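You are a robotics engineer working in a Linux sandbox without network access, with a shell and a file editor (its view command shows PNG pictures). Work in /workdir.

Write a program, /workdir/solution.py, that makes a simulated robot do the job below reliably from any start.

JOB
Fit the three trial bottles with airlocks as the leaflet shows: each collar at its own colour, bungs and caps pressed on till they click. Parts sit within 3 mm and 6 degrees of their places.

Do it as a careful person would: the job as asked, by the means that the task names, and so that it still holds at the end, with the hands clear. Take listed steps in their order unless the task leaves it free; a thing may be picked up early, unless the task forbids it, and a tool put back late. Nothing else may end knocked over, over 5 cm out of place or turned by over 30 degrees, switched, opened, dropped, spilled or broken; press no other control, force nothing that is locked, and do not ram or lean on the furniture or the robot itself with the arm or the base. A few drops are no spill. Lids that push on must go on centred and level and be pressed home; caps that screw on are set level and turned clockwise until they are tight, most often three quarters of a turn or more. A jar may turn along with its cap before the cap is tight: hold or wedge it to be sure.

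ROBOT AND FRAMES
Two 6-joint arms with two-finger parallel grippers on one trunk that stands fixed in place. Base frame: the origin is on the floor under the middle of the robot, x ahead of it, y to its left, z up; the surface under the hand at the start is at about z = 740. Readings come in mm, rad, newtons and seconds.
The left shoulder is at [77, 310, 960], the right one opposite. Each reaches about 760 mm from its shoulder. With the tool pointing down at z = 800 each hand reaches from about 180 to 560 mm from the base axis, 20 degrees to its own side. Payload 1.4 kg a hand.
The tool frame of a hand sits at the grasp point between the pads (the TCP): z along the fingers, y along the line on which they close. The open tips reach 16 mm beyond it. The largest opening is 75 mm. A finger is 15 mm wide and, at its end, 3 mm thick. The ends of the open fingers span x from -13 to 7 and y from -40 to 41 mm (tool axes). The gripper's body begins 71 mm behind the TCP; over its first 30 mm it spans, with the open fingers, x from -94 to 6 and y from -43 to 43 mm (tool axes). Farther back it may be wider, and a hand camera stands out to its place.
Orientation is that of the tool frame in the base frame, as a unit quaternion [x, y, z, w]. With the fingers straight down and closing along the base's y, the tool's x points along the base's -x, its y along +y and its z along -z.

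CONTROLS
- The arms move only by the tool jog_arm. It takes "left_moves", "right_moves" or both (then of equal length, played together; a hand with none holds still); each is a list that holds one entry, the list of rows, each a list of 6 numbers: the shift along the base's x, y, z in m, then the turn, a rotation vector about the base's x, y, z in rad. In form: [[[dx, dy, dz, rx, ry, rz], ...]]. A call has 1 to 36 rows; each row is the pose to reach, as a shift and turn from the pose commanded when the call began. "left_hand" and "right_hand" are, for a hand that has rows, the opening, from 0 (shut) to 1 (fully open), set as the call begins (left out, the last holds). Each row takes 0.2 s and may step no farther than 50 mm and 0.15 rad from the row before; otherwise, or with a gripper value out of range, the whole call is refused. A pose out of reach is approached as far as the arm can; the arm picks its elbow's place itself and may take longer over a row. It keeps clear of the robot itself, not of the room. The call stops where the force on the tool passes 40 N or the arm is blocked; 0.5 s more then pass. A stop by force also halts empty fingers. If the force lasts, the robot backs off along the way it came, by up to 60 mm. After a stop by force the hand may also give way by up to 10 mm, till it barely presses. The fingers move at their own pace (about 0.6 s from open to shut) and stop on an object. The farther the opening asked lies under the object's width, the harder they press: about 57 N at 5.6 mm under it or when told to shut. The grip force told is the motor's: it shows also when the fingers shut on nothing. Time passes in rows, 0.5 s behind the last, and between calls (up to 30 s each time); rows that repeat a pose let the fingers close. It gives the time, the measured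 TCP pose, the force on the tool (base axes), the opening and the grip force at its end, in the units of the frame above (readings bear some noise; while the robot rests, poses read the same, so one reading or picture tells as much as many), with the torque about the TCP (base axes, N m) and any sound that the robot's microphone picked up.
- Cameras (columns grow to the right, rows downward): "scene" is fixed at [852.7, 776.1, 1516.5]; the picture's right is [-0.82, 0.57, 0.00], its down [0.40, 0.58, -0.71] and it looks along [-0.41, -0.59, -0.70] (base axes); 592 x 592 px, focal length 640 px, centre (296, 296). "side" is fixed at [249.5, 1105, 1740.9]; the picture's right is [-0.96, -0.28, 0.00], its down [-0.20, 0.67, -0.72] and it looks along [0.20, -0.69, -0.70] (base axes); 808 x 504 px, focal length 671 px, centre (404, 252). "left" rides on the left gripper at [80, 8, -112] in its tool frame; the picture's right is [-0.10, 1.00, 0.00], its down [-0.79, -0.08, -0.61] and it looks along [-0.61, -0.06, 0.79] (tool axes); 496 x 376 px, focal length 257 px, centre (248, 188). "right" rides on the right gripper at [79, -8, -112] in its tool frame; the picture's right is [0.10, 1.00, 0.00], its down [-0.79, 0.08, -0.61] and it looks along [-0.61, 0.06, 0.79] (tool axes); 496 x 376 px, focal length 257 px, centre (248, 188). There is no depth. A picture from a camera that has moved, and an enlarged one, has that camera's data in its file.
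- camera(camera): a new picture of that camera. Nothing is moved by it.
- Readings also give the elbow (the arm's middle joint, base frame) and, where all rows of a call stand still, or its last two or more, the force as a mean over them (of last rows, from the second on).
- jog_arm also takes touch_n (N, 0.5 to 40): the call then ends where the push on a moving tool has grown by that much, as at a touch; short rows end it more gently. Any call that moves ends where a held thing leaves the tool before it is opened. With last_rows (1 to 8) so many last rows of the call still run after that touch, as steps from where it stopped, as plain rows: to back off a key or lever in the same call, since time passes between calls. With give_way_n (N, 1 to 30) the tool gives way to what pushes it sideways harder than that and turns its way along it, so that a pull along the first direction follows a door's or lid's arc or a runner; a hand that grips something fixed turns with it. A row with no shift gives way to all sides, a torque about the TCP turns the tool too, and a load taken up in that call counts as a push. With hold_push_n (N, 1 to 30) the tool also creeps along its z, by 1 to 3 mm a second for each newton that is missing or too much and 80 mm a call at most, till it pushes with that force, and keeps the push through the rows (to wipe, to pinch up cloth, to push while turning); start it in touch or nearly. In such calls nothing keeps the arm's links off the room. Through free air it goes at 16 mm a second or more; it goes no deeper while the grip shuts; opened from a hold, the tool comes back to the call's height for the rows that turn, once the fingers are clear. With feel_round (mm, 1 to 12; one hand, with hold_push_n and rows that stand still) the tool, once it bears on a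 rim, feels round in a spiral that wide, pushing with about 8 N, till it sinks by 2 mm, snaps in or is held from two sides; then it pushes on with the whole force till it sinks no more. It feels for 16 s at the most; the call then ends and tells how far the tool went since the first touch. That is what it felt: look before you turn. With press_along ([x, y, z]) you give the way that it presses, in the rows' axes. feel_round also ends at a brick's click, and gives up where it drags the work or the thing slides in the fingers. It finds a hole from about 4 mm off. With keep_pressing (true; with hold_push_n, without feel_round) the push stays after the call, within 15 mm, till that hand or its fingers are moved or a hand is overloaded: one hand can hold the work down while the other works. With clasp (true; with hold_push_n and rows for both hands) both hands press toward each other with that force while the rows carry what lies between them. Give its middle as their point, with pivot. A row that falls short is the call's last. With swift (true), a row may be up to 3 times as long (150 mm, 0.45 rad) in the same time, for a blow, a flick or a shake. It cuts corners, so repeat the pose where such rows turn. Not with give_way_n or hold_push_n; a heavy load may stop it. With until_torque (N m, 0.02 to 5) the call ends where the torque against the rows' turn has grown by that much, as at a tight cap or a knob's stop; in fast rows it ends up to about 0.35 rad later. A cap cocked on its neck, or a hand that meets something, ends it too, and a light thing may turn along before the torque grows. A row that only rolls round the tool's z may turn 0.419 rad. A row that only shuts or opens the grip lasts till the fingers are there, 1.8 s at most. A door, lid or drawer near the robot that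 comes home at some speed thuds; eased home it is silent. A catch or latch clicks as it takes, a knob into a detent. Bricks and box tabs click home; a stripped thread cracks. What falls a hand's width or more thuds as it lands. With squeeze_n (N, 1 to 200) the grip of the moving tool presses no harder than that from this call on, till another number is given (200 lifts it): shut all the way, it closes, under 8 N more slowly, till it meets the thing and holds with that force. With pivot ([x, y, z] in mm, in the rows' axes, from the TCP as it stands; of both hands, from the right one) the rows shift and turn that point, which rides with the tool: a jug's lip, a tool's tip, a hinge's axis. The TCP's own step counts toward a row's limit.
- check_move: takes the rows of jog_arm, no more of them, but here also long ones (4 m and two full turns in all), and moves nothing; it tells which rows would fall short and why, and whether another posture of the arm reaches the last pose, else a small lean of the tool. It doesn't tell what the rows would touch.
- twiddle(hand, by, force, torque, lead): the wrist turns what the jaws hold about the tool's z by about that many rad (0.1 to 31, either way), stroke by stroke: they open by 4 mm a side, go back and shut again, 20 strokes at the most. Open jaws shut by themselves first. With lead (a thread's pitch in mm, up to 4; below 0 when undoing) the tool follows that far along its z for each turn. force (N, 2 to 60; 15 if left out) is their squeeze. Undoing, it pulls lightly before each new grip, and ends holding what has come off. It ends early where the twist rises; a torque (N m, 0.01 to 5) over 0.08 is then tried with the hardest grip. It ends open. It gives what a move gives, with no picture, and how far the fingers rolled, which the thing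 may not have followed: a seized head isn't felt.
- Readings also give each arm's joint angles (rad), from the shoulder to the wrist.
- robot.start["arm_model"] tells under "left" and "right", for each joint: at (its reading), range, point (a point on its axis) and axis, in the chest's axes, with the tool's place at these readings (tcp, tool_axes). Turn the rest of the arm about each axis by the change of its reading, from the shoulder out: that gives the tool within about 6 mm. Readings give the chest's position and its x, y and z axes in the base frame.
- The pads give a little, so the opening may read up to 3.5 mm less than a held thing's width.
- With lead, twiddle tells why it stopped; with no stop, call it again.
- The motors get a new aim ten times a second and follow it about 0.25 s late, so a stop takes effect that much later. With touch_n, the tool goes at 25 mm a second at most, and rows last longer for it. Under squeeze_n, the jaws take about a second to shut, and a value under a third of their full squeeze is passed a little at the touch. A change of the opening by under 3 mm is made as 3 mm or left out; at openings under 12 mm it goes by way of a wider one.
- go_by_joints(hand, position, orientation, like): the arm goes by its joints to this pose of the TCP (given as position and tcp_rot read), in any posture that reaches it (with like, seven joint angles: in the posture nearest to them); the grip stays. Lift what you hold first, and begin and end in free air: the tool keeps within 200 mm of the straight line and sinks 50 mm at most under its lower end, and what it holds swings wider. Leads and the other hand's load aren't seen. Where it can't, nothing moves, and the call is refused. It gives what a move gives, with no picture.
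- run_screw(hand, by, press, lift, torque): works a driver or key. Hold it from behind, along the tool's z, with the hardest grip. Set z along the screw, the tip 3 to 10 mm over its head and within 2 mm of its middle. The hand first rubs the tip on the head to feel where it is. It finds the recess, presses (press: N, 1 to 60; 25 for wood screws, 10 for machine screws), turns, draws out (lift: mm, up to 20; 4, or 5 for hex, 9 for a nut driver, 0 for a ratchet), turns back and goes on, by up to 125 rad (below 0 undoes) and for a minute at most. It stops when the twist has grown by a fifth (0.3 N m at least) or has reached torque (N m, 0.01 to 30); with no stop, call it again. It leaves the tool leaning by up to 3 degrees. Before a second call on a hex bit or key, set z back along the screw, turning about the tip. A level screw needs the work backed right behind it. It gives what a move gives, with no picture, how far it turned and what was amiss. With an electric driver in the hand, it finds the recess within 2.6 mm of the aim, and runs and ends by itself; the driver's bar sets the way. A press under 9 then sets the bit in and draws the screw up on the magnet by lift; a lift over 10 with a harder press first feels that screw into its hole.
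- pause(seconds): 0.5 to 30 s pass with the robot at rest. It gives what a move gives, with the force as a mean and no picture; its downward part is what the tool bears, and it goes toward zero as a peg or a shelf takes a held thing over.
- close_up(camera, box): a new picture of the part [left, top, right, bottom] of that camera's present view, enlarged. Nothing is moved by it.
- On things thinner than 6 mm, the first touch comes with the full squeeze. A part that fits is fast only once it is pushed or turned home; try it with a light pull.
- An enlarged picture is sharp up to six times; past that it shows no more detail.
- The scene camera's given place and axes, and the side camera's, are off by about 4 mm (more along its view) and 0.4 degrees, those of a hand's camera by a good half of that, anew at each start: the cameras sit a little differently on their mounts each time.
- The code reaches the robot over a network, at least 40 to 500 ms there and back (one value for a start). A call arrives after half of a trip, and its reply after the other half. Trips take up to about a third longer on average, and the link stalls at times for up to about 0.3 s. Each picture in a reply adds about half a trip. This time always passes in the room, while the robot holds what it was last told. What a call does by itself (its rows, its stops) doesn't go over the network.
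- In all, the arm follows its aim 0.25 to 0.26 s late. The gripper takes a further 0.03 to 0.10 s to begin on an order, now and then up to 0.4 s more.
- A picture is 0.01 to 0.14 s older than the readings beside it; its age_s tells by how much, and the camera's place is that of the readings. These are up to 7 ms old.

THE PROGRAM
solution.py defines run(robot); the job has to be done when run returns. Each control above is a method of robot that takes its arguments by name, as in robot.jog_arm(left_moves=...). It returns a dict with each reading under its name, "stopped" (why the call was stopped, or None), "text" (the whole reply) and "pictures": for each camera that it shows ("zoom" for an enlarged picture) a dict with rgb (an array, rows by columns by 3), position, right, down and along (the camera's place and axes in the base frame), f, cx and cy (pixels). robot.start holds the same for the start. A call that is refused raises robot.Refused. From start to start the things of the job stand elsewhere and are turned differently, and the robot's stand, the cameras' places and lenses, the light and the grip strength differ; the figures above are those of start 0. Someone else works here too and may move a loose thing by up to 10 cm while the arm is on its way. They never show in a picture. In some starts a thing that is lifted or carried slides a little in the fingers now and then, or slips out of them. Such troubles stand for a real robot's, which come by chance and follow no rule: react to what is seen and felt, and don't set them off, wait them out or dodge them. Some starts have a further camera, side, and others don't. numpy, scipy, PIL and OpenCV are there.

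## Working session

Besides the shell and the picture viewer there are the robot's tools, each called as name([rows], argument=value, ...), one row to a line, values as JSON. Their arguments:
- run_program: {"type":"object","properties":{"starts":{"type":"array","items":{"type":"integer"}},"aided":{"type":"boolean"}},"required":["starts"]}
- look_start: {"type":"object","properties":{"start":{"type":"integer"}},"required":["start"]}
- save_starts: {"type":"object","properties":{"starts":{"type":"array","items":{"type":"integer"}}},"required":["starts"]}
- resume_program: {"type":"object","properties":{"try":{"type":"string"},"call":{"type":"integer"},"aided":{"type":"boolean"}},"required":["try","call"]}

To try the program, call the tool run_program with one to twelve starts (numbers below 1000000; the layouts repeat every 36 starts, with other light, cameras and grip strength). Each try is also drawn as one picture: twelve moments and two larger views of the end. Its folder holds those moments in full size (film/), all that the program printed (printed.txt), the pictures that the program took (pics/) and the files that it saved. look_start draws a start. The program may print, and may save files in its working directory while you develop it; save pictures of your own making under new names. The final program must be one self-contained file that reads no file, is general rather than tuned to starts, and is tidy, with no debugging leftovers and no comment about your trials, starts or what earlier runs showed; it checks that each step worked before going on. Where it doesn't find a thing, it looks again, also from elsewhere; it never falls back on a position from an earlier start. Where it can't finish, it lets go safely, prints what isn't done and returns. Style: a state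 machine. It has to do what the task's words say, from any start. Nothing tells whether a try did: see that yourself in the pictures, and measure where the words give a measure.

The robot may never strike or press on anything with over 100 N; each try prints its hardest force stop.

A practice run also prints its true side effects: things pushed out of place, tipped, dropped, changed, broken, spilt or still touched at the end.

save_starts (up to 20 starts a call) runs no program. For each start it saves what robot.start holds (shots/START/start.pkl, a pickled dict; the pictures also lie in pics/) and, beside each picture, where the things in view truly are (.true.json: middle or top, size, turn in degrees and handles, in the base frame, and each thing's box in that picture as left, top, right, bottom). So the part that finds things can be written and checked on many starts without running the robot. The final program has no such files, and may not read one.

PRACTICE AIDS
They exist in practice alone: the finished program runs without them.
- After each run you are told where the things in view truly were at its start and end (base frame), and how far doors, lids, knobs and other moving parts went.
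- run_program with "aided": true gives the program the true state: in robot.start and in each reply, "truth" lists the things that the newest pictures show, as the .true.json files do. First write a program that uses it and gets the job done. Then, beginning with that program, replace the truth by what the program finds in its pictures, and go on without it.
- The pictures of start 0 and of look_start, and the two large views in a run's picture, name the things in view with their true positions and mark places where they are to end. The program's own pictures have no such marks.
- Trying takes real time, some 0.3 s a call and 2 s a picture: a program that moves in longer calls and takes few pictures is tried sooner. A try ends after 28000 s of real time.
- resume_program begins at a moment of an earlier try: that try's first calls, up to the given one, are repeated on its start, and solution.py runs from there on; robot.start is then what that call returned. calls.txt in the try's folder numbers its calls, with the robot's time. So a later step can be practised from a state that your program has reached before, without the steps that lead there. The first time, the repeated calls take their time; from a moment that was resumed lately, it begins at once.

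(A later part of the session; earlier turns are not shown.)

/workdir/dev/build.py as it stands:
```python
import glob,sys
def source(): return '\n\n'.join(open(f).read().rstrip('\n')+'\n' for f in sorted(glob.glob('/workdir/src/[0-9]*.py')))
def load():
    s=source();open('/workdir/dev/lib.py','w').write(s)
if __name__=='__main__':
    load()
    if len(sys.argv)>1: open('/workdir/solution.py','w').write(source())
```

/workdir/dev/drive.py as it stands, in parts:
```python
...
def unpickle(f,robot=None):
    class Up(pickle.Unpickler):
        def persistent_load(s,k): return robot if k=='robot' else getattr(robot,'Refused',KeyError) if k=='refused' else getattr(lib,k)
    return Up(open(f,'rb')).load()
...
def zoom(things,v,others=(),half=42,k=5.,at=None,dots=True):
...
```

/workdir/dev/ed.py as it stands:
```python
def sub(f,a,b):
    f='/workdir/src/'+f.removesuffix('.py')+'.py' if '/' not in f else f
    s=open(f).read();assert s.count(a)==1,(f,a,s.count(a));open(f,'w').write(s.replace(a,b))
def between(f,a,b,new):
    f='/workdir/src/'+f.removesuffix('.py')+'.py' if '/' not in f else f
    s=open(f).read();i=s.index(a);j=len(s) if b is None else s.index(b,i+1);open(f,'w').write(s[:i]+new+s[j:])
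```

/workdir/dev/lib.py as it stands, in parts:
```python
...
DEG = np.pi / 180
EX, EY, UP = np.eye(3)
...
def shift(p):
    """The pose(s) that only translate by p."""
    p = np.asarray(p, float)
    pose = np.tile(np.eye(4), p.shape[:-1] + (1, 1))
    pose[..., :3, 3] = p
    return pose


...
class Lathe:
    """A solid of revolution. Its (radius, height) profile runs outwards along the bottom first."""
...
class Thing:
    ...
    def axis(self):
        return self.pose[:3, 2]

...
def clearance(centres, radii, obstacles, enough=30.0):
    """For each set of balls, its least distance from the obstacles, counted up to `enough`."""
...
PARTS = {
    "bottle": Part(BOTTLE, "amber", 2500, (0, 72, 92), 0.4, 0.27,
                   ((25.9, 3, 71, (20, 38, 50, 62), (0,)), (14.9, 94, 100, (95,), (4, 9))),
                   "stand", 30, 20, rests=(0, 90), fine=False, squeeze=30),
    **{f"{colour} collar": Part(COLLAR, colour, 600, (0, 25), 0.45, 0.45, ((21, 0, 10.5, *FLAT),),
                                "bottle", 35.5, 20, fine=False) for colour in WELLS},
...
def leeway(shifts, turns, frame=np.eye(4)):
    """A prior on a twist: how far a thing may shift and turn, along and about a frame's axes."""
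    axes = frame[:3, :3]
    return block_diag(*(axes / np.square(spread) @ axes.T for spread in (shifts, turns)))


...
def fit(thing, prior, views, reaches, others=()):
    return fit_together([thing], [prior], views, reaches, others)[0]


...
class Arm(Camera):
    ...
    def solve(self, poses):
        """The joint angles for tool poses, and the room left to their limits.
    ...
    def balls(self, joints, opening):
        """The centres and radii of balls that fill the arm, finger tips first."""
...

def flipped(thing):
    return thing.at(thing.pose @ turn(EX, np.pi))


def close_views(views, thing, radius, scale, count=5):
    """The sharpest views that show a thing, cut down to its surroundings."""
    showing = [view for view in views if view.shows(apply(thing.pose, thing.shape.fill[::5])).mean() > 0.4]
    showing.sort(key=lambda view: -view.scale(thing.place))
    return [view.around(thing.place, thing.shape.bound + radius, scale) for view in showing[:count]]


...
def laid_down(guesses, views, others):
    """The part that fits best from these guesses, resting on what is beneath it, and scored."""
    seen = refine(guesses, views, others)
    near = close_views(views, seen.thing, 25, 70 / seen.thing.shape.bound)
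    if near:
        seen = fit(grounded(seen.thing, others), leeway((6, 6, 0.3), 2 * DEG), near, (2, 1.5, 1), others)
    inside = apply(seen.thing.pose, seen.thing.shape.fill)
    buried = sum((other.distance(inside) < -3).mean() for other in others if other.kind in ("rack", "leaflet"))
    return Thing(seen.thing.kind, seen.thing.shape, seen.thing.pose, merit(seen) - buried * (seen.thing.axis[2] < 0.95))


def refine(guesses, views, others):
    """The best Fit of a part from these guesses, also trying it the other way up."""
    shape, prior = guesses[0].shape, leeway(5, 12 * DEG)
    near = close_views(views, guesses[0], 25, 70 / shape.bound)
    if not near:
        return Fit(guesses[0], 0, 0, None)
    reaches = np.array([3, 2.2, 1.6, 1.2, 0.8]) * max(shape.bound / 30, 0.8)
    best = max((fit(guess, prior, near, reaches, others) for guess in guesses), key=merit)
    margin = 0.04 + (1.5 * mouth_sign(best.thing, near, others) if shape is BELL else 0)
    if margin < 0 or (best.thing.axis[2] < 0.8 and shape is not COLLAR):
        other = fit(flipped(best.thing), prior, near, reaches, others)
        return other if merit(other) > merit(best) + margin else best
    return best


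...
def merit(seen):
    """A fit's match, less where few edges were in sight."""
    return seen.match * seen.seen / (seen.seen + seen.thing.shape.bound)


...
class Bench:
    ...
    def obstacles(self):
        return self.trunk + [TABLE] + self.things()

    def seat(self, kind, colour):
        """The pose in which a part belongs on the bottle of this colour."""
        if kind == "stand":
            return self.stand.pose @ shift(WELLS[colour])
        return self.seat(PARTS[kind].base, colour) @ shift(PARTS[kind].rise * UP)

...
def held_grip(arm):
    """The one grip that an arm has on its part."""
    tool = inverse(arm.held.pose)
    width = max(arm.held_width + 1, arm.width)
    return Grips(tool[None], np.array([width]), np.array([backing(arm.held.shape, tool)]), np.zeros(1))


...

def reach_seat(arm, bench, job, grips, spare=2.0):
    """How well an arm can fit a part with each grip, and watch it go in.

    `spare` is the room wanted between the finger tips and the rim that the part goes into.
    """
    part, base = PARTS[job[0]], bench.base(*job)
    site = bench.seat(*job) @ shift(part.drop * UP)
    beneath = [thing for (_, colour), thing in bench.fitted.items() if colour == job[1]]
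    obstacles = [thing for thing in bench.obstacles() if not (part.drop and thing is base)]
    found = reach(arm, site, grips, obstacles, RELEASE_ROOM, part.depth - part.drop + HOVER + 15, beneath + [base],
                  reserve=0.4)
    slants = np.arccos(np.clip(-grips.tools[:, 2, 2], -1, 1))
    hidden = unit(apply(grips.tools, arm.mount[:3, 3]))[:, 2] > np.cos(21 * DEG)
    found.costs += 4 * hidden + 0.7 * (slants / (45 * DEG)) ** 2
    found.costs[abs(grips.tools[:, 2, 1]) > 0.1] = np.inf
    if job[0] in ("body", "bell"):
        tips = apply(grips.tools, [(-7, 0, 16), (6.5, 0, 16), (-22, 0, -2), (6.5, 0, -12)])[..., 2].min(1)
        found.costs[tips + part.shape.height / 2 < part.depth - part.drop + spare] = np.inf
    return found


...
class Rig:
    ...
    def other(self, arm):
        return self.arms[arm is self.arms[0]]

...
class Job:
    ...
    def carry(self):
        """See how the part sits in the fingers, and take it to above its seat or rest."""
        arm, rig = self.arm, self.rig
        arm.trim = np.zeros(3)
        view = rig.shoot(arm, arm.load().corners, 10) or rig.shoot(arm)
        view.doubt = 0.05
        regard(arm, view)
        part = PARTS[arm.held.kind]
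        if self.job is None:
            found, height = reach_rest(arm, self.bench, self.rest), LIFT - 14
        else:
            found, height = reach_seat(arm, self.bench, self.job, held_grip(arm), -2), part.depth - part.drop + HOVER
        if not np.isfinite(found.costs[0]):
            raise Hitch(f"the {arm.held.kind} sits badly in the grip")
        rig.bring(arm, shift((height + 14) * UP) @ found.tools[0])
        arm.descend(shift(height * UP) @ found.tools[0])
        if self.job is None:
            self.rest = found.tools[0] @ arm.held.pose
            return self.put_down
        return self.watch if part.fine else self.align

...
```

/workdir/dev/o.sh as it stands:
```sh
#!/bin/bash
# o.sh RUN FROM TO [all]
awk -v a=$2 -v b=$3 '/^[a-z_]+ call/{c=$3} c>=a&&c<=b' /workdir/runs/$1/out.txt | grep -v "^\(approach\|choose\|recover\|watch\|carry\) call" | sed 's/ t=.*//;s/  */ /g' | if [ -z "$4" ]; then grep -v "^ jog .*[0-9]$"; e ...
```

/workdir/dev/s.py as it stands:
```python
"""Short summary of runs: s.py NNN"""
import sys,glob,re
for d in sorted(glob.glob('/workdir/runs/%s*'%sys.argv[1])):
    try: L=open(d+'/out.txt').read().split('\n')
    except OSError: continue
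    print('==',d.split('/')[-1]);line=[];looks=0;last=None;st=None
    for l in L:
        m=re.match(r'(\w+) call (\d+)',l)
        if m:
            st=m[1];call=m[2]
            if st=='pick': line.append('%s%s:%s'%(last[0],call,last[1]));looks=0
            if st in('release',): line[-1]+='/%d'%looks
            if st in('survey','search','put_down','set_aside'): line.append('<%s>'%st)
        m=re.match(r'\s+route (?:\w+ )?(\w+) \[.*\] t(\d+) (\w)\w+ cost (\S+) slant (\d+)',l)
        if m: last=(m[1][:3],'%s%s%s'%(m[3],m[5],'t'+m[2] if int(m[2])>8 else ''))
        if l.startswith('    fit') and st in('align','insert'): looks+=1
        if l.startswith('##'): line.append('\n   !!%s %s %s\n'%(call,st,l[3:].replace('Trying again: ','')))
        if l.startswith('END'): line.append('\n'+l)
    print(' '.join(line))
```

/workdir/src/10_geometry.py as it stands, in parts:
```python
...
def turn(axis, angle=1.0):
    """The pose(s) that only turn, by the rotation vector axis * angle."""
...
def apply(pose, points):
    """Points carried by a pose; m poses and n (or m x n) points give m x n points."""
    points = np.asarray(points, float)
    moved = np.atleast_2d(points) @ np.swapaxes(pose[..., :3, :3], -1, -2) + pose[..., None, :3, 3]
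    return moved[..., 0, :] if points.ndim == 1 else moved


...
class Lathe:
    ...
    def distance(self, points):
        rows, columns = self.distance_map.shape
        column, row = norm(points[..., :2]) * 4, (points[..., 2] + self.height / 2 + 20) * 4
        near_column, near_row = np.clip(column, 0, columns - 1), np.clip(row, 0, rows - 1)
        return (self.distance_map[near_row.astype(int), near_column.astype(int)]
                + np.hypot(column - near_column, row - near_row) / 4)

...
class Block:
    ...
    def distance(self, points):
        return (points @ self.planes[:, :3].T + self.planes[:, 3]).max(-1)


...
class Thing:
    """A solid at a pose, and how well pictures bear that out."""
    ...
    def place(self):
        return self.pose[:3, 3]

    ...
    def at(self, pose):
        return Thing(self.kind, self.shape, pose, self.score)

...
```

```bash
cd /workdir/dev; python3 s.py 037; grep -c ERR ../runs/037_*/out.txt
```

```text
== 037_start42
<survey> bot82:l23/5 bot113:l118t90 <put_down> bot130:l65t91/4 bot156:l137t89 <put_down> bot177:l65t90/4 col203:l0/4 col227:l23/4 col253:l35/4 bun279:l11/3 bun314:l23/4 bun355:l35 
   !!359 carry the bung sits badly in the grip.
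 <set_aside> <put_down> bun371:l35 
   !!376 carry the bung sits badly in the grip.
 <set_aside> <put_down> <survey> bun428:l54/2 bod461:l11/4 bod490:l23/4 bod518:l77t87 <put_down> bod537:l65t92/4 bel565:l35/3 bel594:r45/4 bel629:r132t87 <put_down> bel650:l64t87/4 cap679:l11/3 cap716:l23/5 cap759:l35/4 
END fitted 18 hitches 0 real=1795 cpu=372
== 037_start48
<survey> bot81:l23/4 bot107:l35 
   !!107 pick the bottle slipped out of the grip.
 <search> bot124:l23/5 bot153:l45/4 col179:l11/4 col205:l23/4 col232:l23/4 bun258:l11/5 bun299:l11/3 bun333:l23/3 bod369:l11/4 bod401:l24/9 bod455:l136t90 <put_down> bod476:l65t88/4 bel511:l11/4 bel546:l23/4 bel579:l85t87 <put_down> bel595:l65t88/3 cap629:l11/3 cap664:l23/3 cap700:l35/3 
END fitted 18 hitches 0 real=1762 cpu=359
== 037_start60
<survey> bot86:l65t90/5 bot116:l130t89 <put_down> bot131:l64t91/5 bot160:l130t89 <put_down> bot175:r65t91/8 col214:l0/4 col242:l0/5 col273:l0/5 bun301:l0/5 bun345:l0/4 bun381:l65t90/3 
   !!414 approach the body is not where it was.
 <search> bod434:r35/7 bod477:r65t91/6 
   !!504 check the body is not in its seat.
 <search> bod522:l36t88/5 bod577:l53 
   !!577 pick the body is not in the grip.
 <search> 
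   !!590 approach the body is not where it was.
 <search> 
   !!607 approach the body is not where it was.
 <search> <survey> bod670:l65t88/3 bel699:l23/3 bel729:r35/6 bel765:r65t87/3 cap790:r36t21/3 cap825:l11/3 cap862:l23/4 
END fitted 18 hitches 0 real=2013 cpu=370
== 037_start61
<survey> bot81:l35/4 bot107:l45 
   !!107 pick the bottle slipped out of the grip.
 <search> 
   !!122 approach the bottle is not where it was.
 <search> bot137:l35/4 bot163:l126t89 <put_down> bot180:l65t89/4 col206:l0/4 col231:l11/6 col263:l35/5 bun293:l11/3 bun327:l11/4 bun363:l65t61/3 bod398:l35/4 bod428:l130t90 <put_down> bod448:l64t91/4 bod478:l61/5 bel511:l11/4 bel544:l54/4 bel572:r45 <put_down> bel589:l35/4 cap617:l11/3 cap655:l23/5 cap703:l35/3 
END fitted 18 hitches 0 real=1896 cpu=383
== 037_start64
<survey> bot81:l23/4 bot107:l35/4 bot133:l130t90 <put_down> bot150:l65t92/5 col178:l0/4 col204:l0/5 col233:l23/4 bun260:l11/4 bun300:l11/3 bun337:l23/3 
   !!371 approach the body is not where it was.
 <search> 
   !!382 approach the body is not where it was.
 <search> bod398:l11/4 bod431:l11/4 bod464:l65t85/4 bel493:l35/3 bel522:r45/4 bel552:l35/3 cap581:l11/4 cap626:l23/3 
   !!658 choose no cap was found.
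 <survey> cap701:l23/3 
END fitted 18 hitches 0 real=1691 cpu=292
== 037_start67
<survey> bot82:l11/4 bot108:l23/4 bot134:l105t66 <put_down> bot157:l65t93/5 col186:l11/5 col215:l23/5 col244:l35/4 bun270:l23/3 bun305:l35t62/3 bun342:l53t62 
   !!348 carry the bung sits badly in the grip.
 <set_aside> <put_down> bun360:l23t61 <put_down> bun376:l35/3 bod416:r23/5 bod451:r45/5 bod486:r133t88 <put_down> bod502:l65t90/4 bel537:r35/4 bel570:r45/5 bel613:l83t88 <put_down> bel627:l54t90/5 cap668:r23/2 cap704:l35/3 cap742:l45/3 
END fitted 18 hitches 0 real=1902 cpu=428
../runs/037_start42/out.txt:68
../runs/037_start48/out.txt:72
../runs/037_start60/out.txt:80
../runs/037_start61/out.txt:72
../runs/037_start64/out.txt:69
../runs/037_start67/out.txt:72
```

```bash
cd /workdir/dev; ./o.sh 037_start60 405 675 | cut -c1-175 | grep -v "^\(pick\|align\|insert\|release\|check\|search\) call" | awk 'NR<8 || NR>19' | head -60
```

```text
 route body [ 281.8 -184.3 771.5] t0 left cost 1.7 slant 23 tilt 24 back 74 trim [0. 0. 0.] -> ('body', 'yellow')
 fit 418 v2 body m0.10/1337 d [ 3.9 7.2 2.5 -4.4 -0.7 -0.1]
## Trying again: the body is not where it was.
 found 6 body [ 283 -139 756] t92 0.30
 route body [ 478. -241.8 771.6] t3 right cost 3.7 slant 36 tilt 35 back 74 trim [0. 0. 0.] -> ('body', 'green')
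 fit 430 v2 body m0.36/1302 d [-2.4 1.2 3.2 -2.1 2.9 -0.3]
 fit 434 v2 body m0.35/1288 d [-1.6 0.2 0.8 0. 0.4 8.8]
 fit 473 v2 body m0.29/1353 d [-2.1 -2.4 1.8 3.9 -0.9 0.8]
 fit 477 v2 body m0.32/1360 d [-0.8 0.3 -1.9 -3.5 -0.6 0.2]
 route body [ 283.2 -139.2 756.3] t91 right cost 7.8 slant 65 tilt 26 back 63 trim [ 3. 2.1 -0. ] -> ('body', 'red')
 regard 482 body d [-4.2 0.1 2.1 -0.1 -2.5 0.2]
 fit 487 v2 body m0.20/1155 bung m0.48/1479 rel [-0.9 2.7 39.8] 0.3deg base [ 0.2 -2.1 -1.2]
 regard 490 body d [-5. 0.1 1.8 -0.2 11.4 0.4]
 fit 490 v2 body m0.24/1180 bung m0.49/1585 rel [-0.5 1.3 30. ] 3.4deg base [ 0.9 0.4 -0.3]
 fit 493 v2 body m0.22/1193 bung m0.49/1595 rel [ 2.2 -0.3 28.9] 2.3deg base [-0. 0.3 -0. ]
 fit 496 v2 body m0.22/1205 bung m0.49/1605 rel [ 0.9 1.3 28.5] 1.4deg base [ 0.2 0. -0.1]
 fit 499 v2 body m0.21/1084 bung m0.46/1629 rel [-0. 0.1 12.2] 0.1deg base [-1. 1.2 0. ]
 regard 502 body d [-0.2 0.2 2.7 -0.1 -4.1 0.3]
 fit 502 v2 body m0.29/870 bung m0.47/1503 rel [0.2 0.4 0.3] 4.4deg base [ 0.8 -1.3 0.1]
 fit 506 v2 body m0.19/1021 bung m0.45/1505 rel [-1.7 -2.1 -0.9] 1.9deg base [-0.9 2.7 1.9]
 fit 509 v2 body m0.15/961 bung m0.50/1575 rel [ 1.1 -0.2 -0.8] 3.9deg base [-1.1 2.3 1.9]
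## Trying again: the body is not in its seat.
 found 6 body [484 217 802] t0 0.34
 route body [ 462.8 -211.3 765.8] t87 left cost 11.6 slant 35 tilt 53 back 57 trim [0. 0. 0.] -> ('body', 'red')
 fit 522 v2 body m0.38/1423 d [ 0.9 -0.1 4.1 8.7 -0.2 -0.4]
 route body [ 462.8 -211.3 765.8] t88 left cost 12.5 slant 36 tilt 54 back 57 trim [-0.9 0.1 -4.1] -> ('body', 'red')
 regard 528 body d [ 3. 0.5 -1.7 0.3 0.1 0.2]
 fit 534 v3 body m0.39/2098 bung m0.58/1517 rel [-1.7 0.6 36. ] 1.7deg base [ 0.2 -1.4 0.1]
 fit 538 v3 body m0.35/2108 bung m0.58/1515 rel [ 0.1 0.9 29.7] 1.4deg base [ 0.6 -0.5 -0.6]
 fit 542 v3 body m0.36/2100 bung m0.58/1546 rel [-0.7 0.2 25.1] 0.5deg base [ 0.1 0.4 -0. ]
 fit 546 v3 body m0.36/2031 bung m0.53/1478 rel [-0.3 0.5 16.5] 0.3deg base [ 0. -0.8 0.8]
 fit 550 v3 body m0.39/1961 bung m0.51/1491 rel [-0.2 -0.1 4.5] 0.9deg base [-0.4 1.7 0.1]
 fit 555 v3 body m0.44/1995 bung m0.52/1817 rel [ 0.3 -0.6 0.7] 0.5deg base [-0.7 2.9 0.4]
 route body [484.4 217.3 801.5] t0 left cost 22.8 slant 52 tilt 52 back 49 trim [0. 0. 0.] -> ('body', 'yellow')
 fit 560 v2 body m0.30/26 d [ -8.4 -4.5 -14.7 0.9 -0.1 -0. ]
 fit 564 v2 body m0.38/148 d [ 4.5 8.6 10. 9.9 2.8 -0.1]
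 fit 568 v1 body m0.57/51 d [ -2. -7.6 7.5 -10.2 -2.8 -0.1]
 fit 573 v2 body m0.37/104 d [ 2. 10.3 3.8 4.6 -0.9 -0. ]
 fit 577 v2 body m0.59/97 d [ 2.5 -3.1 7.8 2.3 1.4 0.1]
 route body [486.3 227.6 801.7] t6 left cost 24.1 slant 53 tilt 46 back 50 trim [ 1.4 -1. -6.8] -> ('body', 'yellow')
## Trying again: the body is not in the grip.
 found 6 body [485 222 802] t10 0.33
 route body [485.3 221.5 801.6] t10 left cost 32.3 slant 11 tilt 17 back 72 trim [0. 0. 0.] -> ('body', 'yellow')
 fit 594 v2 body m0.35/83 d [ 5.2 -7.1 8.1 -0.9 1.7 -0.2]
 fit 598 v2 body m0.22/374 d [-13.2 2.4 -0.2 9.2 4.7 1.3]
## Trying again: the body is not where it was.
 found 6 body [492 227 801] t11 0.43
 route body [492.2 226.5 801.4] t11 left cost 31.5 slant 23 tilt 14 back 55 trim [0. 0. 0.] -> ('body', 'yellow')
 fit 611 v2 body m0.33/121 d [-4.7 -1. 1.8 -1.8 -2.1 -0.5]
 fit 615 v2 body m0.35/82 d [ 9.4 -1.4 5.8 2.2 -2.3 0.3]
 fit 619 v2 body m0.11/23 d [ 4.1 -0.7 1. -2.3 3.5 -0.2]
## Trying again: the body is not where it was.
 found 6 body [494 222 801] t11 0.29
survey call 628
 found 29 bell [ 542 -261 750] t88 0.56; bell [ 414 -152 763] t1 0.68; bell [ 618 -203 753] t0 0.65; cap [285 -17 745] t1 0.66; cap [ 359 -232 754] t20 0.60; cap [ 375 -113 75
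 route body [392.7 117.3 755.6] t89 left cost 9.2 slant 65 tilt 28 back 63 trim [0. 0. 0.] -> ('body', 'yellow')
 fit 670 v2 body m0.39/1028 d [-0.9 6.1 -2.1 -0.6 0.4 1.7]
 route body [392.7 117.3 755.8] t88 left cost 9.7 slant 65 tilt 27 back 63 trim [ 0.9 -6.1 2.3] -> ('body', 'yellow')
 regard 675 body d [ 1.6 -0.1 -5.5 0.3 0.4 0.6]
```

```bash
cd /workdir/dev; ./o.sh 037_start42 348 440 | cut -c1-175 | head -32; ./o.sh 037_start64 365 398 | cut -c1-175;  grep found ../runs/037_start64/out.txt | cut -c1-700 | head -1 | tr ';' '\n' | tail -7 | tr '\n' ';'
```

```text
check call 351
 route bung [443.9 381.5 762.6] t0 left cost 3.3 slant 35 tilt 36 back 61 trim [0. 0. 0.] -> ('bung', 'red')
 fit 355 v2 bung m0.76/672 d [-9.8 -2.1 -4.6 -0. 0.5 7.4]
 route bung [443.9 381.5 762.5] t0 left cost 4.5 slant 35 tilt 35 back 61 trim [9.8 2.1 4.5] -> ('bung', 'red')
pick call 355
 regard 360 bung d [-8.1 0.1 -0.3 -0.7 0. 0.4]
## Trying again: the bung sits badly in the grip.
set_aside call 360
 regard 361 bung d [-0.2 -0.5 0.1 0. 0. -0. ]
put_down call 363
 route bung [602.1 496.6 762.5] t0 left cost 10.3 slant 35 tilt 35 back 61 trim [0. 0. 0.] -> ('bung', 'red')
 fit 371 v2 bung m0.74/798 d [ 2.2 2.6 1.6 0.5 -0.2 -0.3]
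 route bung [602.1 496.6 762.5] t0 left cost 10.7 slant 35 tilt 35 back 61 trim [-2.2 -2.6 -1.6] -> ('bung', 'red')
pick call 371
 regard 377 bung d [-2.6 -0.3 -1.7 -0.6 -0.8 0.3]
## Trying again: the bung sits badly in the grip.
set_aside call 377
 regard 378 bung d [-0.4 -0. -0.5 -0.1 -0. -0. ]
put_down call 380
survey call 384
 found 30 bell [663 -43 751] t87 0.61; bell [ 660 -144 753] t0 0.70; bell [ 505 -106 763] t0 0.65; body [416 17 771] t0 0.40; body [500 31 756] t87 0.39; body [ 445 -102 781] 
 route bung [546.5 468. 762.6] t1 left cost 14.0 slant 54 tilt 53 back 56 trim [0. 0. 0.] -> ('bung', 'red')
 fit 428 v2 bung m0.73/803 d [-0.2 1.6 2.2 -1.1 -0.5 -9.3]
 route bung [546.5 468. 762.5] t0 left cost 15.6 slant 54 tilt 54 back 56 trim [ 0.2 -1.6 -2.2] -> ('bung', 'red')
pick call 428
 regard 435 bung d [ 0.4 -0.1 0.1 -0.3 -0. 0.5]
align call 438
 fit 440 v2 bung m0.48/570 bottle m0.51/1170 rel [ 0.5 0.9 28.7] 0.4deg base [ 0.3 -0.2 -1. ]
insert call 440
 fit 443 v2 bung m0.65/373 bottle m0.46/1074 rel [0.6 0.5 3.4] 0.3deg base [ 0.7 0.2 -0.3]
check call 371
 route body [293.7 -50.8 771.7] t4 left cost 0.6 slant 11 tilt 9 back 72 trim [0. 0. 0.] -> ('body', 'red')
 fit 375 v2 body m0.12/1415 d [-3.2 14.5 1.6 -1.9 -1.4 -0.1]
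## Trying again: the body is not where it was.
search call 375
 found 5 body [295 -42 771] t0 0.32
 route body [294.7 -41.8 771.5] t0 left cost 0.6 slant 11 tilt 11 back 72 trim [0. 0. 0.] -> ('body', 'red')
 fit 386 v2 body m0.14/1365 d [-0.2 14.8 -1.7 -5.3 -0.1 -0.3]
## Trying again: the body is not where it was.
search call 386
 found 6 body [ 327 -134 771] t0 0.37
 route body [ 326.9 -133.6 771.5] t0 left cost 0.6 slant 12 tilt 11 back 72 trim [0. 0. 0.] -> ('body', 'red')
 fit 398 v2 body m0.40/1415 d [-0.1 3.9 -0.2 -0.4 0.5 0.4]
 route body [ 326.9 -133.6 771.5] t0 left cost 1.5 slant 11 tilt 11 back 60 trim [ 0.1 -3.9 0.2] -> ('body', 'red')
pick call 398
 bell [586 -32 763] t0 0.58; bell [504 -87 763] t0 0.69; body [461  65 756] t89 0.31; body [305  44 772] t0 0.29; body [294 -51 772] t4 0.29; cap [425 -16 755] t0 0.67; cap [ 322 -212  747] t5 0.75;
```

```bash
cd /workdir/dev; cat m.py; ls ../runs/037_start42/ov | grep "^03[567]" | tr '\n' ' '; ls ../runs/037_start60/ov | grep "^0\(4[789]\|50\)" | tr '\n' ' '; python3 - <<'E'
import cv2,numpy as np,glob
F=[glob.glob('/workdir/runs/037_start%s/ov/%s*.jpg'%a)[0] for a in [(42,'0355'),(42,'0360'),(60,'0477'),(60,'0482'),(60,'0496'),(60,'0506')]]
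I=[cv2.imread(f) for f in F]
R=[np.hstack(I[i:i+2]) for i in (0,2,4)];w=max(r.shape[1] for r in R)
cv2.imwrite('/workdir/tmp/m.jpg',np.vstack([np.pad(r,((0,0),(0,w-r.shape[1]),(0,0))) for r in R]))
E
```

```text
import sys,glob,cv2,numpy as np
d=sorted(glob.glob('/workdir/runs/%s*'%sys.argv[1]))[0];ims=[]
for n in sys.argv[2:]:
    f=[x for x in sorted(glob.glob(d+'/ov/*.jpg')) if int(x.split('/')[-1][:4])>=int(n)][0];im=cv2.imread(f);cv2.putText(im,f.split('/')[-1][:-4],(4,16),0,.5,(0,0,255),1);ims.append(im)
w=max(i.shape[1] for i in ims);ims=[np.pad(i,((0,0),(0,w-i.shape[1]),(0,0))) for i in ims]
if len(ims)>3 and w<1000:
    ims+=[ims[0]*0]*(len(ims)%2);ims=[np.hstack(ims[i:i+2]) for i in range(0,len(ims),2)]
cv2.imwrite('/workdir/tmp/m.jpg',np.vstack(ims))
0355_approach_bung.jpg 0355_approach_bung.pkl 0355_approach_bung.tru 0360_regard.jpg 0361_regard.jpg 0371_approach_bung.jpg 0371_approach_bung.pkl 0371_approach_bung.tru 0377_regard.jpg 0378_regard.jpg 0473_approach_body.jpg 0473_approach_body.pkl 0473_approach_body.tru 0477_approach_body.jpg 0477_approach_body.pkl 0477_approach_body.tru 0482_regard.jpg 0487_align_body.jpg 0487_align_body.pkl 0487_align_body.tru 0490_align_body.jpg 0490_align_body.pkl 0490_align_body.tru 0493_align_body.jpg 0493_align_body.pkl 0493_align_body.tru 0496_align_body.jpg 0496_align_body.pkl 0496_align_body.tru 0499_insert_body.jpg 0499_insert_body.pkl 0499_insert_body.tru 0502_insert_body.jpg 0502_insert_body.pkl 0502_insert_body.tru 0506_check_body.jpg 0506_check_body.pkl 0506_check_body.tru 0509_check_body.jpg 0509_check_body.pkl 0509_check_body.tru 
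```

View /workdir/tmp/m.jpg

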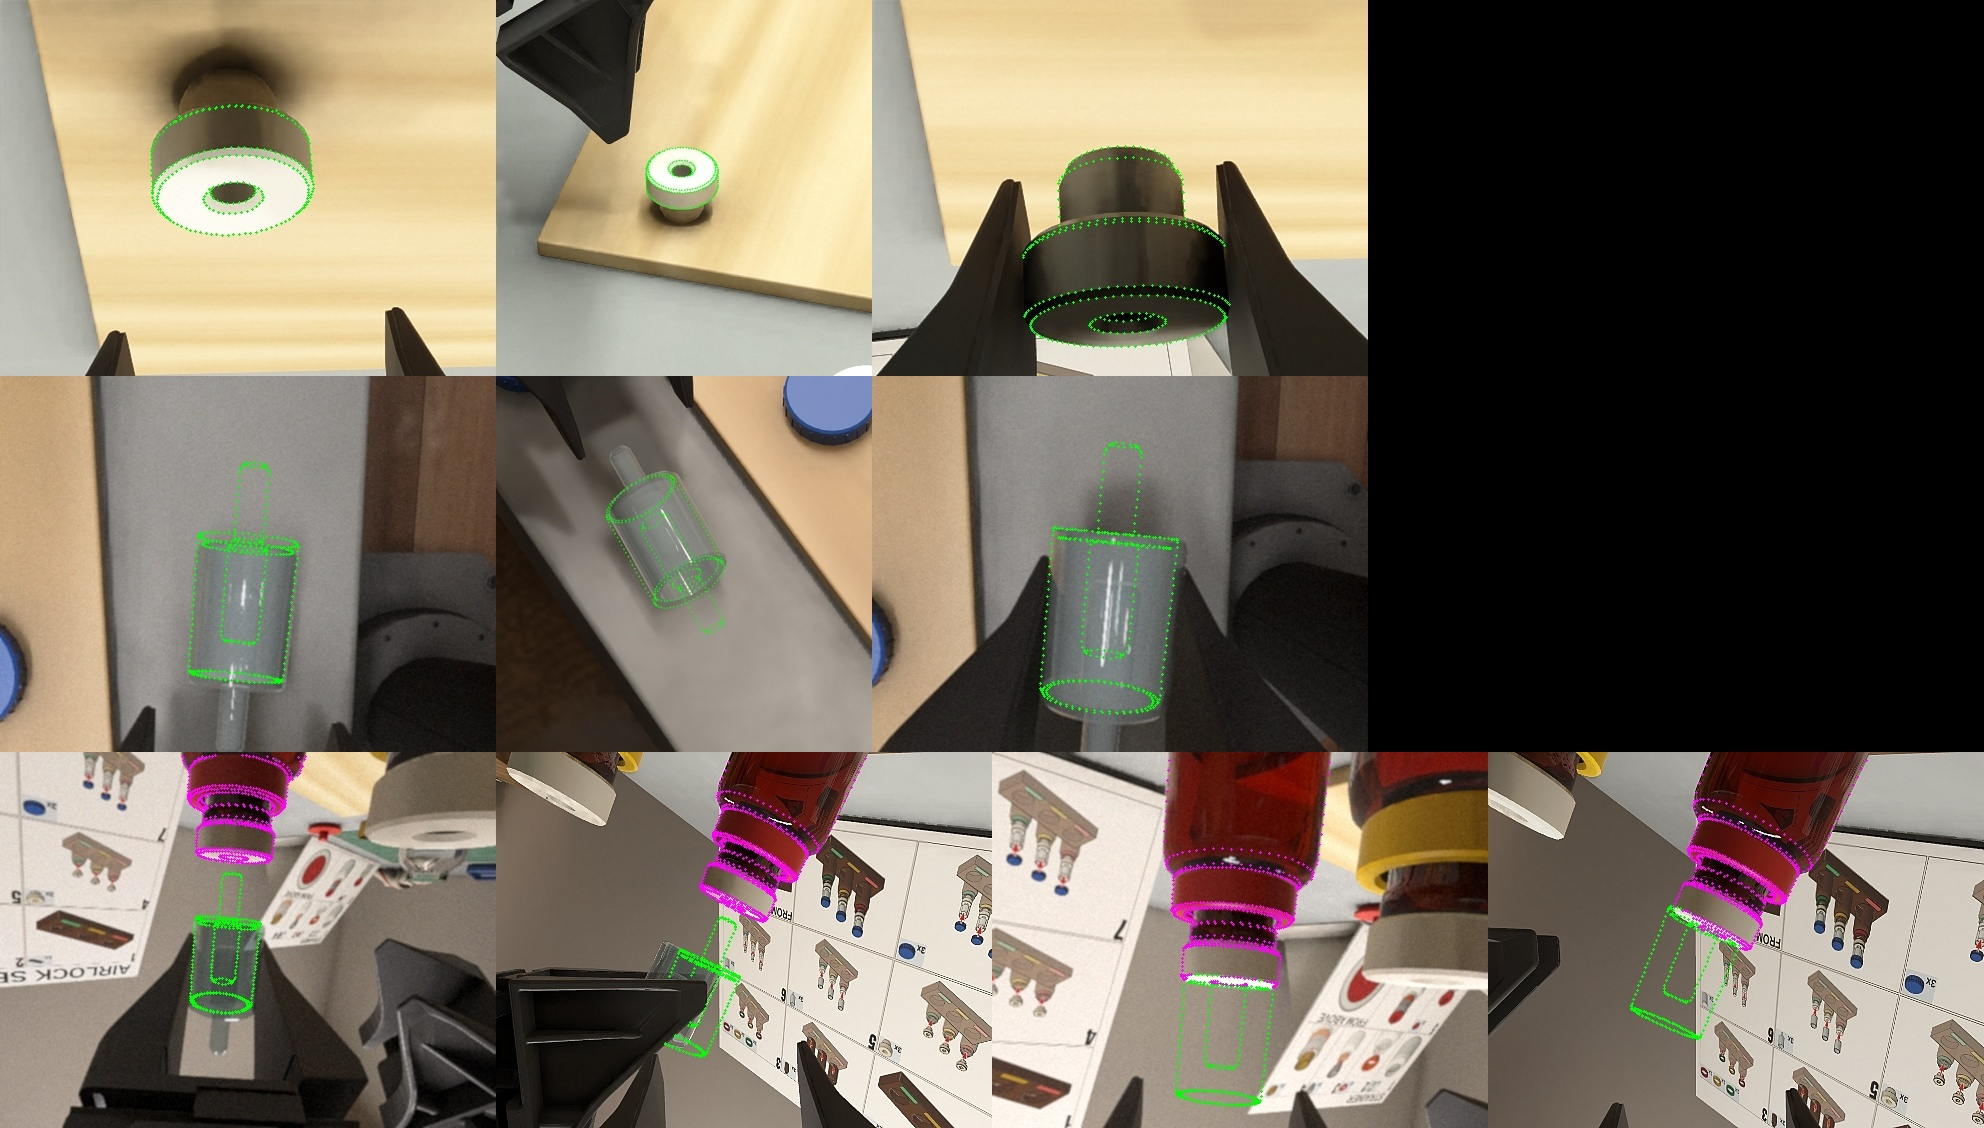

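```bash
cd /workdir/dev; sed -n 120,200p ../src/10_geometry.py; cat t_far.py | head -20; ls ../runs/037_start42/ck | grep "^03[5-8]" | tr '\n' ' '
```

```text
            grazing = (self.level[i] - upward * eye[2]) / (outward * reach + 1e-9)
            wall = radius > 0 and norm(self.end[i] - self.start[i]) > step / 2
            if wall and abs(grazing) < 1 and (outward > 0 or not self.translucent):
                for side in (-1, 1):
                    spin = turn(UP, bearing + side * np.arccos(grazing))[:3, [0, 2]]
                    pieces.append(line_points(spin @ self.start[i], spin @ self.end[i], step))
        points, tangents = joined(pieces)
        if self.translucent:
            return points, tangents
        shows = ~self.hides(points, eye)
        return points[shows], tangents[shows]

    def hides(self, points, eye):
        """Whether the solid stands between each point and the eye; a translucent one shows what is in it."""
        hidden, ray = np.zeros(len(points), bool), unit(eye - points)
        outward, upward = self.normal.T
        base, slope = self.level - upward * points[:, 2:], -upward * ray[:, 2:]
        flat, flat_ray = points[:, None, :2], ray[:, None, :2]
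        a = outward ** 2 * (flat_ray ** 2).sum(2) - slope ** 2 + 1e-12
        b = outward ** 2 * (flat * flat_ray).sum(2) - base * slope
        c = outward ** 2 * (flat ** 2).sum(2) - base ** 2
        root = np.sqrt(np.maximum(b * b - a * c, 0))
        for far in ((-b + root) / a, (-b - root) / a):
            hit = points[:, None] + far[..., None] * ray[:, None]
            hit = np.dstack([norm(hit[..., :2]), hit[..., 2]])
            detour = norm(hit - self.start) + norm(hit - self.end) - norm(self.end - self.start)
            hidden |= ((detour < 1e-3) & (far > 0.7) & (far < norm(eye - points)[:, None])).any(1)
        if self.translucent:
            hidden &= (norm(points[:, :2]) > self.radius) | (points[:, 2] < -self.height / 7)
        return hidden

    @cached_property
    def distance_map(self):
        """Signed distance to the profile on a grid of 0.25 mm, with 20 mm of border."""
        outline = (self.start + [0, self.height / 2 + 20]) * 4 - 0.5
        size = (int(self.height + 40) * 4, int(self.radius + 20) * 4)
        inside = cv2.fillPoly(np.zeros(size, np.uint8), [np.int32(outline * 16)], 1, shift=4)
        return (cv2.distanceTransform(1 - inside, cv2.DIST_L2, 0)
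                - cv2.distanceTransform(inside, cv2.DIST_L2, 0)) / 4

    def distance(self, points):
        rows, columns = self.distance_map.shape
        column, row = norm(points[..., :2]) * 4, (points[..., 2] + self.height / 2 + 20) * 4
        near_column, near_row = np.clip(column, 0, columns - 1), np.clip(row, 0, rows - 1)
        return (self.distance_map[near_row.astype(int), near_column.astype(int)]
                + np.hypot(column - near_column, row - near_row) / 4)

    @cached_property
    def fill(self):
        """A few points spread over the surface."""
        points = self.surface(self.bound / 8)
        return points[np.linspace(0, len(points) - 1, 40).astype(int)]

    def surface(self, step):
        """Points spread over the surface."""
        rings = [point for start, end in zip(self.start, self.end)
                 for point in np.linspace(start, end, int(norm(end - start) / step) + 1, False)]
        return np.vstack([circle_points(height * UP, radius, step)[0] for radius, height in rings])


class Squashed:
    """A soft solid, flattened along a direction to a share of its width."""

    def __init__(self, shape, direction, share):
        self.shape, self.matrix = shape, np.eye(3) - (1 - share) * np.outer(direction, direction)
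        self.bound, self.step, self.corners = shape.bound, shape.step, shape.corners

    def edges(self, eye, step):
        points, tangents = self.shape.edges(eye @ inverse(self.matrix), step)
        return points @ self.matrix, unit(tangents @ self.matrix)

    def hides(self, points, eye):
        return self.shape.hides(points @ inverse(self.matrix), eye @ inverse(self.matrix))


class Stack:
    """Things that move as one solid."""

    def __init__(self, things):
        self.things, self.corners = things, np.vstack([thing.corners for thing in things])
        self.bound, self.step = norm(self.corners).max(), min(thing.shape.step for thing in things)
from drive import *
import glob
def ck(run,call):
    d=glob.glob('/workdir/runs/%s'%run)[0];f=[x for x in sorted(glob.glob(d+'/ck/*.pkl')) if int(x.split('/')[-1][:4])>=call][0]
    return unpickle(f)[0]
if __name__=='__main__':
  s=pickle.load(open('/workdir/shots/0/start.pkl','rb'));print([np.round(j['range'],2) for j in s['arm_model']['left']['joints']] if 'joints' in s['arm_model']['left'] else s['arm_model']['left'])
  for run,call,kind in (('030_start12',420,'body'),('030_start21',590,'body'),('030_start9',731,'bell')):
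    job=ck(run,call);B=job.bench
    ro=Router(job.rig.arms,B,kind,[])
    for t in B.loose:
        if t.kind!=kind: continue
        print(run,t.place,t.axis,t.score,'seats',ro.seats.min((0,2)))
        ob=[o for o in B.obstacles() if o is not t]
        site=leaning(t.place,np.arctan2(t.axis[1],t.axis[0]),angle_between(t.axis,UP))
        for a in job.rig.arms:
            for nm,o in (('none',[]),('table',[TABLE]),('supp',[x for x in ob if x.kind in SUPPORTS]),('all',ob)):
                r=reach(a,site,ro.grips,o,FINGER_ROOM,LIFT);k=r.costs.argmin()
                print('  ',a.name,nm,np.isfinite(r.costs).sum(),r.costs.min().round(1),'tilt',(angle_between(-r.tools[k][:3,2],UP)/DEG).round(),a.solve(r.tools[k])[0].round(2).tolist())
        print('   near',[(o.kind,clearance(apply(t.pose,t.shape.surface(5)),0,[o],99.).round()) for o in ob if clearance(apply(t.pose,t.shape.surface(5)),0,[o],99.)<90])
0351_check.pkl 0351_choose.pkl 0359_carry.pkl 0360_carry.pkl 0360_recover.pkl 0367_choose.pkl 0367_recover.pkl 0376_carry.pkl 0377_carry.pkl 0377_recover.pkl 0384_recover.pkl 0384_survey.pkl 
```

```bash
cd /workdir/dev; cat > t_bad.py <<'E'
from t_far import *
for run,call,jb in (('037_start42',360,'red'),('037_start42',377,'red'),('037_start67',348,'red')):
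    d='/workdir/runs/%s/ck/'%run;job=unpickle([f for f in sorted(glob.glob(d+'*recover*')) if int(f.split('/')[-1][:4])>=call][0])[0]
    B=job.bench;a=job.arm;j=job.job;g=held_grip(a);part=PARTS[j[0]]
    site=B.seat(*j);tools=site@SPINS@g.tools[0]
    joints,lim=a.solve(np.array([tools,tools@shift(-0.3*g.backs[0]*UP),tools@shift(-g.backs[0]*UP),shift((part.depth+HOVER+15)*UP)@tools]))
    k=lim.min(0).argmax();print(run,call,j,'held',a.held.place,a.held.axis.round(2).tolist(),'w',g.widths,'limits',lim[:,k].round(3).tolist(),joints[0,k].round(2).tolist())
    c,r=a.balls(joints[:,k],g.widths[0]+8);r=r+np.clip(0.35*(r-2),0,7)
    print([(o.kind,clearance(c[:,:-4],r[:-4],[o],30.).round(1).tolist()) for o in B.obstacles() if clearance(c[:,:-4],r[:-4],[o],30.).min()<9])
E
python3 t_bad.py
```

```text
037_start42 360 ('bung', 'red') held [-2.9  0.1  8.2] [-0.59, -0.01, -0.81] w [35.] limits [0.712, 0.775, 0.894, 0.579] [-0.26, 0.77, 1.33, 0.34, -0.03, -0.12]
[('bottle', [6.5, 11.8, 30.0, 30.0]), ('red collar', [0.5, 14.0, 30.0, 30.0])]
037_start42 377 ('bung', 'red') held [ 2.5 -0.3  6.7] [-0.58, -0.01, -0.81] w [31.2] limits [0.633, 0.695, 0.812, 0.5] [-0.26, 0.79, 1.26, 0.39, -0.03, -0.12]
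[('bottle', [4.5, 10.0, 30.0, 30.0]), ('red collar', [0.1, 15.3, 30.0, 30.0])]
037_start67 348 ('bung', 'red') held [-4.1  0.  15.5] [0.8, 0.0, -0.6] w [31.7] limits [-0.083, -0.048, 0.039, -0.083] [-0.12, 1.08, 1.1, 0.55, 0.82, -2.1]
[('bottle', [5.0, 13.5, 30.0, 30.0]), ('red collar', [6.0, 17.5, 30.0, 30.0])]
```

```bash
cd /workdir/dev; sed -n 96,112p ../src/10_geometry.py; cat t_close.py; cat > e.py <<'E'
from ed import *
sub('50_finding','''def flipped(thing):
    return thing.at(thing.pose @ turn(EX, np.pi))
''','''def flipped(thing):
    """A part turned end for end, with its widest section staying in place."""
    radii, heights = thing.shape.start.T
    wide = heights[radii > 0.9 * radii.max()]
    return thing.at(thing.pose @ shift((wide.min() + wide.max()) * UP) @ turn(EX, np.pi))
''')
between('50_finding','''    inside = apply(seen.thing.pose, seen.thing.shape.fill)''','''

def refine''','''    return Thing(seen.thing.kind, seen.thing.shape, seen.thing.pose, merit(seen) - buried(seen.thing, others))


def buried(thing, others):
    """The share of a part, leaving out its foot, that would lie inside other solids."""
    fill = thing.shape.fill
    points = apply(thing.pose, fill[fill[:, 2] > -0.15 * thing.shape.height])
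    return sum((other.distance(points) < -3).mean() for other in others
               if other.kind in ("rack", "leaflet", "stand", "bottle"))
''')
between('65_grasping','def reach_seat','    beneath =','''def reach_seat(arm, bench, job, grips, short=0.0):
    """How well an arm can fit a part with each grip, and watch it go in; it may be let go `short` of its seat."""
    part, base = PARTS[job[0]], bench.base(*job)
    site = bench.seat(*job) @ shift((part.drop + short) * UP)
''')
sub('65_grasping','part.depth - part.drop + spare]','part.depth - part.drop - short + 2]')
sub('80_job','held_grip(arm), -2)','held_grip(arm), 3.5)')
E
python3 e.py; python3 build.py
```

```text
        self.start[:, 1] -= self.height / 2
        self.end = np.roll(self.start, -1, axis=0)
        self.normal = unit((self.end - self.start)[:, ::-1] * [1, -1])
        self.level = (self.normal * self.start).sum(1)
        self.radius = self.start[:, 0].max()
        self.bound = norm(self.start).max()
        self.step = max(self.bound / 25, 1.0)
        self.corners = np.vstack([circle_points(height * UP, self.radius, 4)[0]
                                  for height in (-self.height / 2, self.height / 2)])
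        self.translucent, self.crease = translucent, crease

    def edges(self, eye, step):
        """Points and tangents of the creases and contours that show from a point of view."""
        pieces = []
        reach, bearing = np.hypot(eye[0], eye[1]), np.arctan2(eye[1], eye[0])
        for i, (radius, height) in enumerate(self.start):
            if radius > 0:
from drive import *
import glob,collections
S=collections.defaultdict(list);t0=time.process_time()
for f in sorted(sum((glob.glob('/workdir/runs/%s*/ov/*_approach_*.pkl'%r) for r in sys.argv[1:]),[])):
    th,F,V,O=unpickle(f);t=th[0];old=F[0];n=look_closely(t,V,O,t.place[2])
    d=n.thing.place-old.thing.place;k=t.kind.split()[-1];S[k].append((merit(old),merit(n)))
    if norm(d)>3 or angle_between(n.thing.axis,old.thing.axis)>7*DEG or merit(n)<PARTS[t.kind].there+.03:
        print(f.split('/')[3][:12],f.split('/')[-1][:4],k,'v%d'%len(V),'old %.2f'%merit(old),old.thing.place-t.place,'new %.2f'%merit(n),n.thing.place-t.place,'%.0fdeg'%(angle_between(n.thing.axis,old.thing.axis)/DEG))
for k,v in S.items(): v=np.array(v);print(k,len(v),np.percentile(v[:,0],[0,10,50,90]).round(2).tolist(),np.percentile(v[:,1],[0,10,50,90]).round(2).tolist())
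print(time.process_time()-t0)
```

```bash
cd /workdir/dev; python3 t_close.py 037 | cut -c1-150; cat > t_flip.py <<'E'
from drive import *
import glob
for f in sorted(glob.glob('/workdir/runs/03[17]*/ov/*_approach_body.pkl')):
    th,F,V,O=unpickle(f);t=F[0].thing
    if t.axis[2]>0.8: continue
    near=close_views(V,t,25,70/t.shape.bound);r=np.array([3,2.2,1.6,1.2,.8])*35/30
    a,b=(merit(fit(x,leeway(5,12*DEG),near,r,O)) for x in (t,flipped(t)))
    print('%.2f/%.2f'%(a,b),end=' ')
E
python3 t_flip.py
```

```text
037_start60 0418 body v2 old 0.10 [3.9 7.2 2.5] new 0.10 [3.9 7.2 2.5] 0deg
037_start60 0473 body v2 old 0.29 [-2.1 -2.4  1.8] new 0.43 [-0.1 20.  -0.8] 175deg
037_start60 0598 body v2 old 0.22 [-13.2   2.4  -0.2] new 0.24 [-14.1  -0.4   3.2] 5deg
037_start60 0619 body v2 old 0.11 [ 4.1 -0.7  1. ] new 0.18 [ 7.6 -1.6 10.3] 8deg
037_start61 0126 bottle v2 old 0.15 [-10.9 -10.3  -3.2] new 0.15 [-10.9 -10.3  -3.2] 0deg
037_start64 0375 body v2 old 0.12 [-3.2 14.5  1.6] new 0.12 [-3.2 14.5  1.6] 0deg
037_start64 0386 body v2 old 0.14 [-0.2 14.8 -1.7] new 0.14 [-0.2 14.8 -1.7] 0deg
037_start64 0464 body v2 old 0.29 [-2.2  1.7 -0. ] new 0.34 [-26.   7.   3.] 177deg
bottle 32 [0.15, 0.42, 0.49, 0.56] [0.15, 0.42, 0.49, 0.56]
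collar 18 [0.62, 0.68, 0.72, 0.75] [0.62, 0.68, 0.72, 0.75]
bung 22 [0.61, 0.67, 0.72, 0.76] [0.61, 0.67, 0.72, 0.76]
body 41 [0.1, 0.22, 0.37, 0.49] [0.1, 0.24, 0.38, 0.49]
bell 25 [0.55, 0.68, 0.76, 0.83] [0.55, 0.68, 0.76, 0.83]
cap 26 [0.56, 0.75, 0.79, 0.84] [0.56, 0.75, 0.79, 0.84]
149.906951986
0.46/0.34 0.45/0.32 0.43/0.33 0.39/0.25 0.41/0.30 0.39/0.28 0.35/0.26 0.49/0.34 0.39/0.33 0.39/0.30 0.32/0.29 0.33/0.23 0.55/0.42 0.35/0.36 0.35/0.27 0.29/0.21 0.42/0.34 0.45/0.33 0.47/0.30 0.20/0.17 0.38/0.27 0.39/0.29 0.32/0.33 0.44/0.40 0.49/0.39 0.45/0.34 0.42/0.36 0.34/0.24 0.29/0.37 0.33/0.38 0.39/0.32 0.41/0.29 0.39/0.32 0.46/0.39 0.45/0.33 0.31/0.33 0.46/0.35 0.47/0.33 
```

```bash
cd /workdir/dev; cat > t_flip.py <<'E'
from drive import *
import glob
STEM=Lathe([(0,0),(3.2,0),(4.5,1.6),(4.5,19),(0,19)])
ims=[]
for f in sorted(glob.glob('/workdir/runs/03[017]*/ov/*_approach_body.pkl')):
    th,F,V,O=unpickle(f);t=F[0].thing
    if t.axis[2]>0.8 or F[0].seen<400: continue
    near=close_views(V,t,25,70/t.shape.bound);r=np.array([3,2.2,1.6,1.2,.8])*35/30
    a,b=(merit(fit(x,leeway(5,12*DEG),near,r,O)) for x in (t,flipped(t)))
    if a-b<0.06:
        row=[zoom([t],v,O,half=60,k=2.1,dots=False) for v in V];row+=[row[0]*0]*(2-len(row));im=np.hstack(row).copy()
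        im[:,:252]=zoom([t],V[0],O,half=60,k=2.1)//2+im[:,:252]//2
        cv2.putText(im,'%s %s %.2f/%.2f'%(f.split('/')[3],f.split('/')[-1][:4],a,b),(3,14),0,.5,(0,0,255));ims.append(im)
ims+=[ims[0]*0]*(-len(ims)%3);cv2.imwrite('/workdir/tmp/m.jpg',np.vstack([np.hstack(ims[i:i+3]) for i in range(0,len(ims),3)]))
E
python3 t_flip.py
```

```text
(no output)
```

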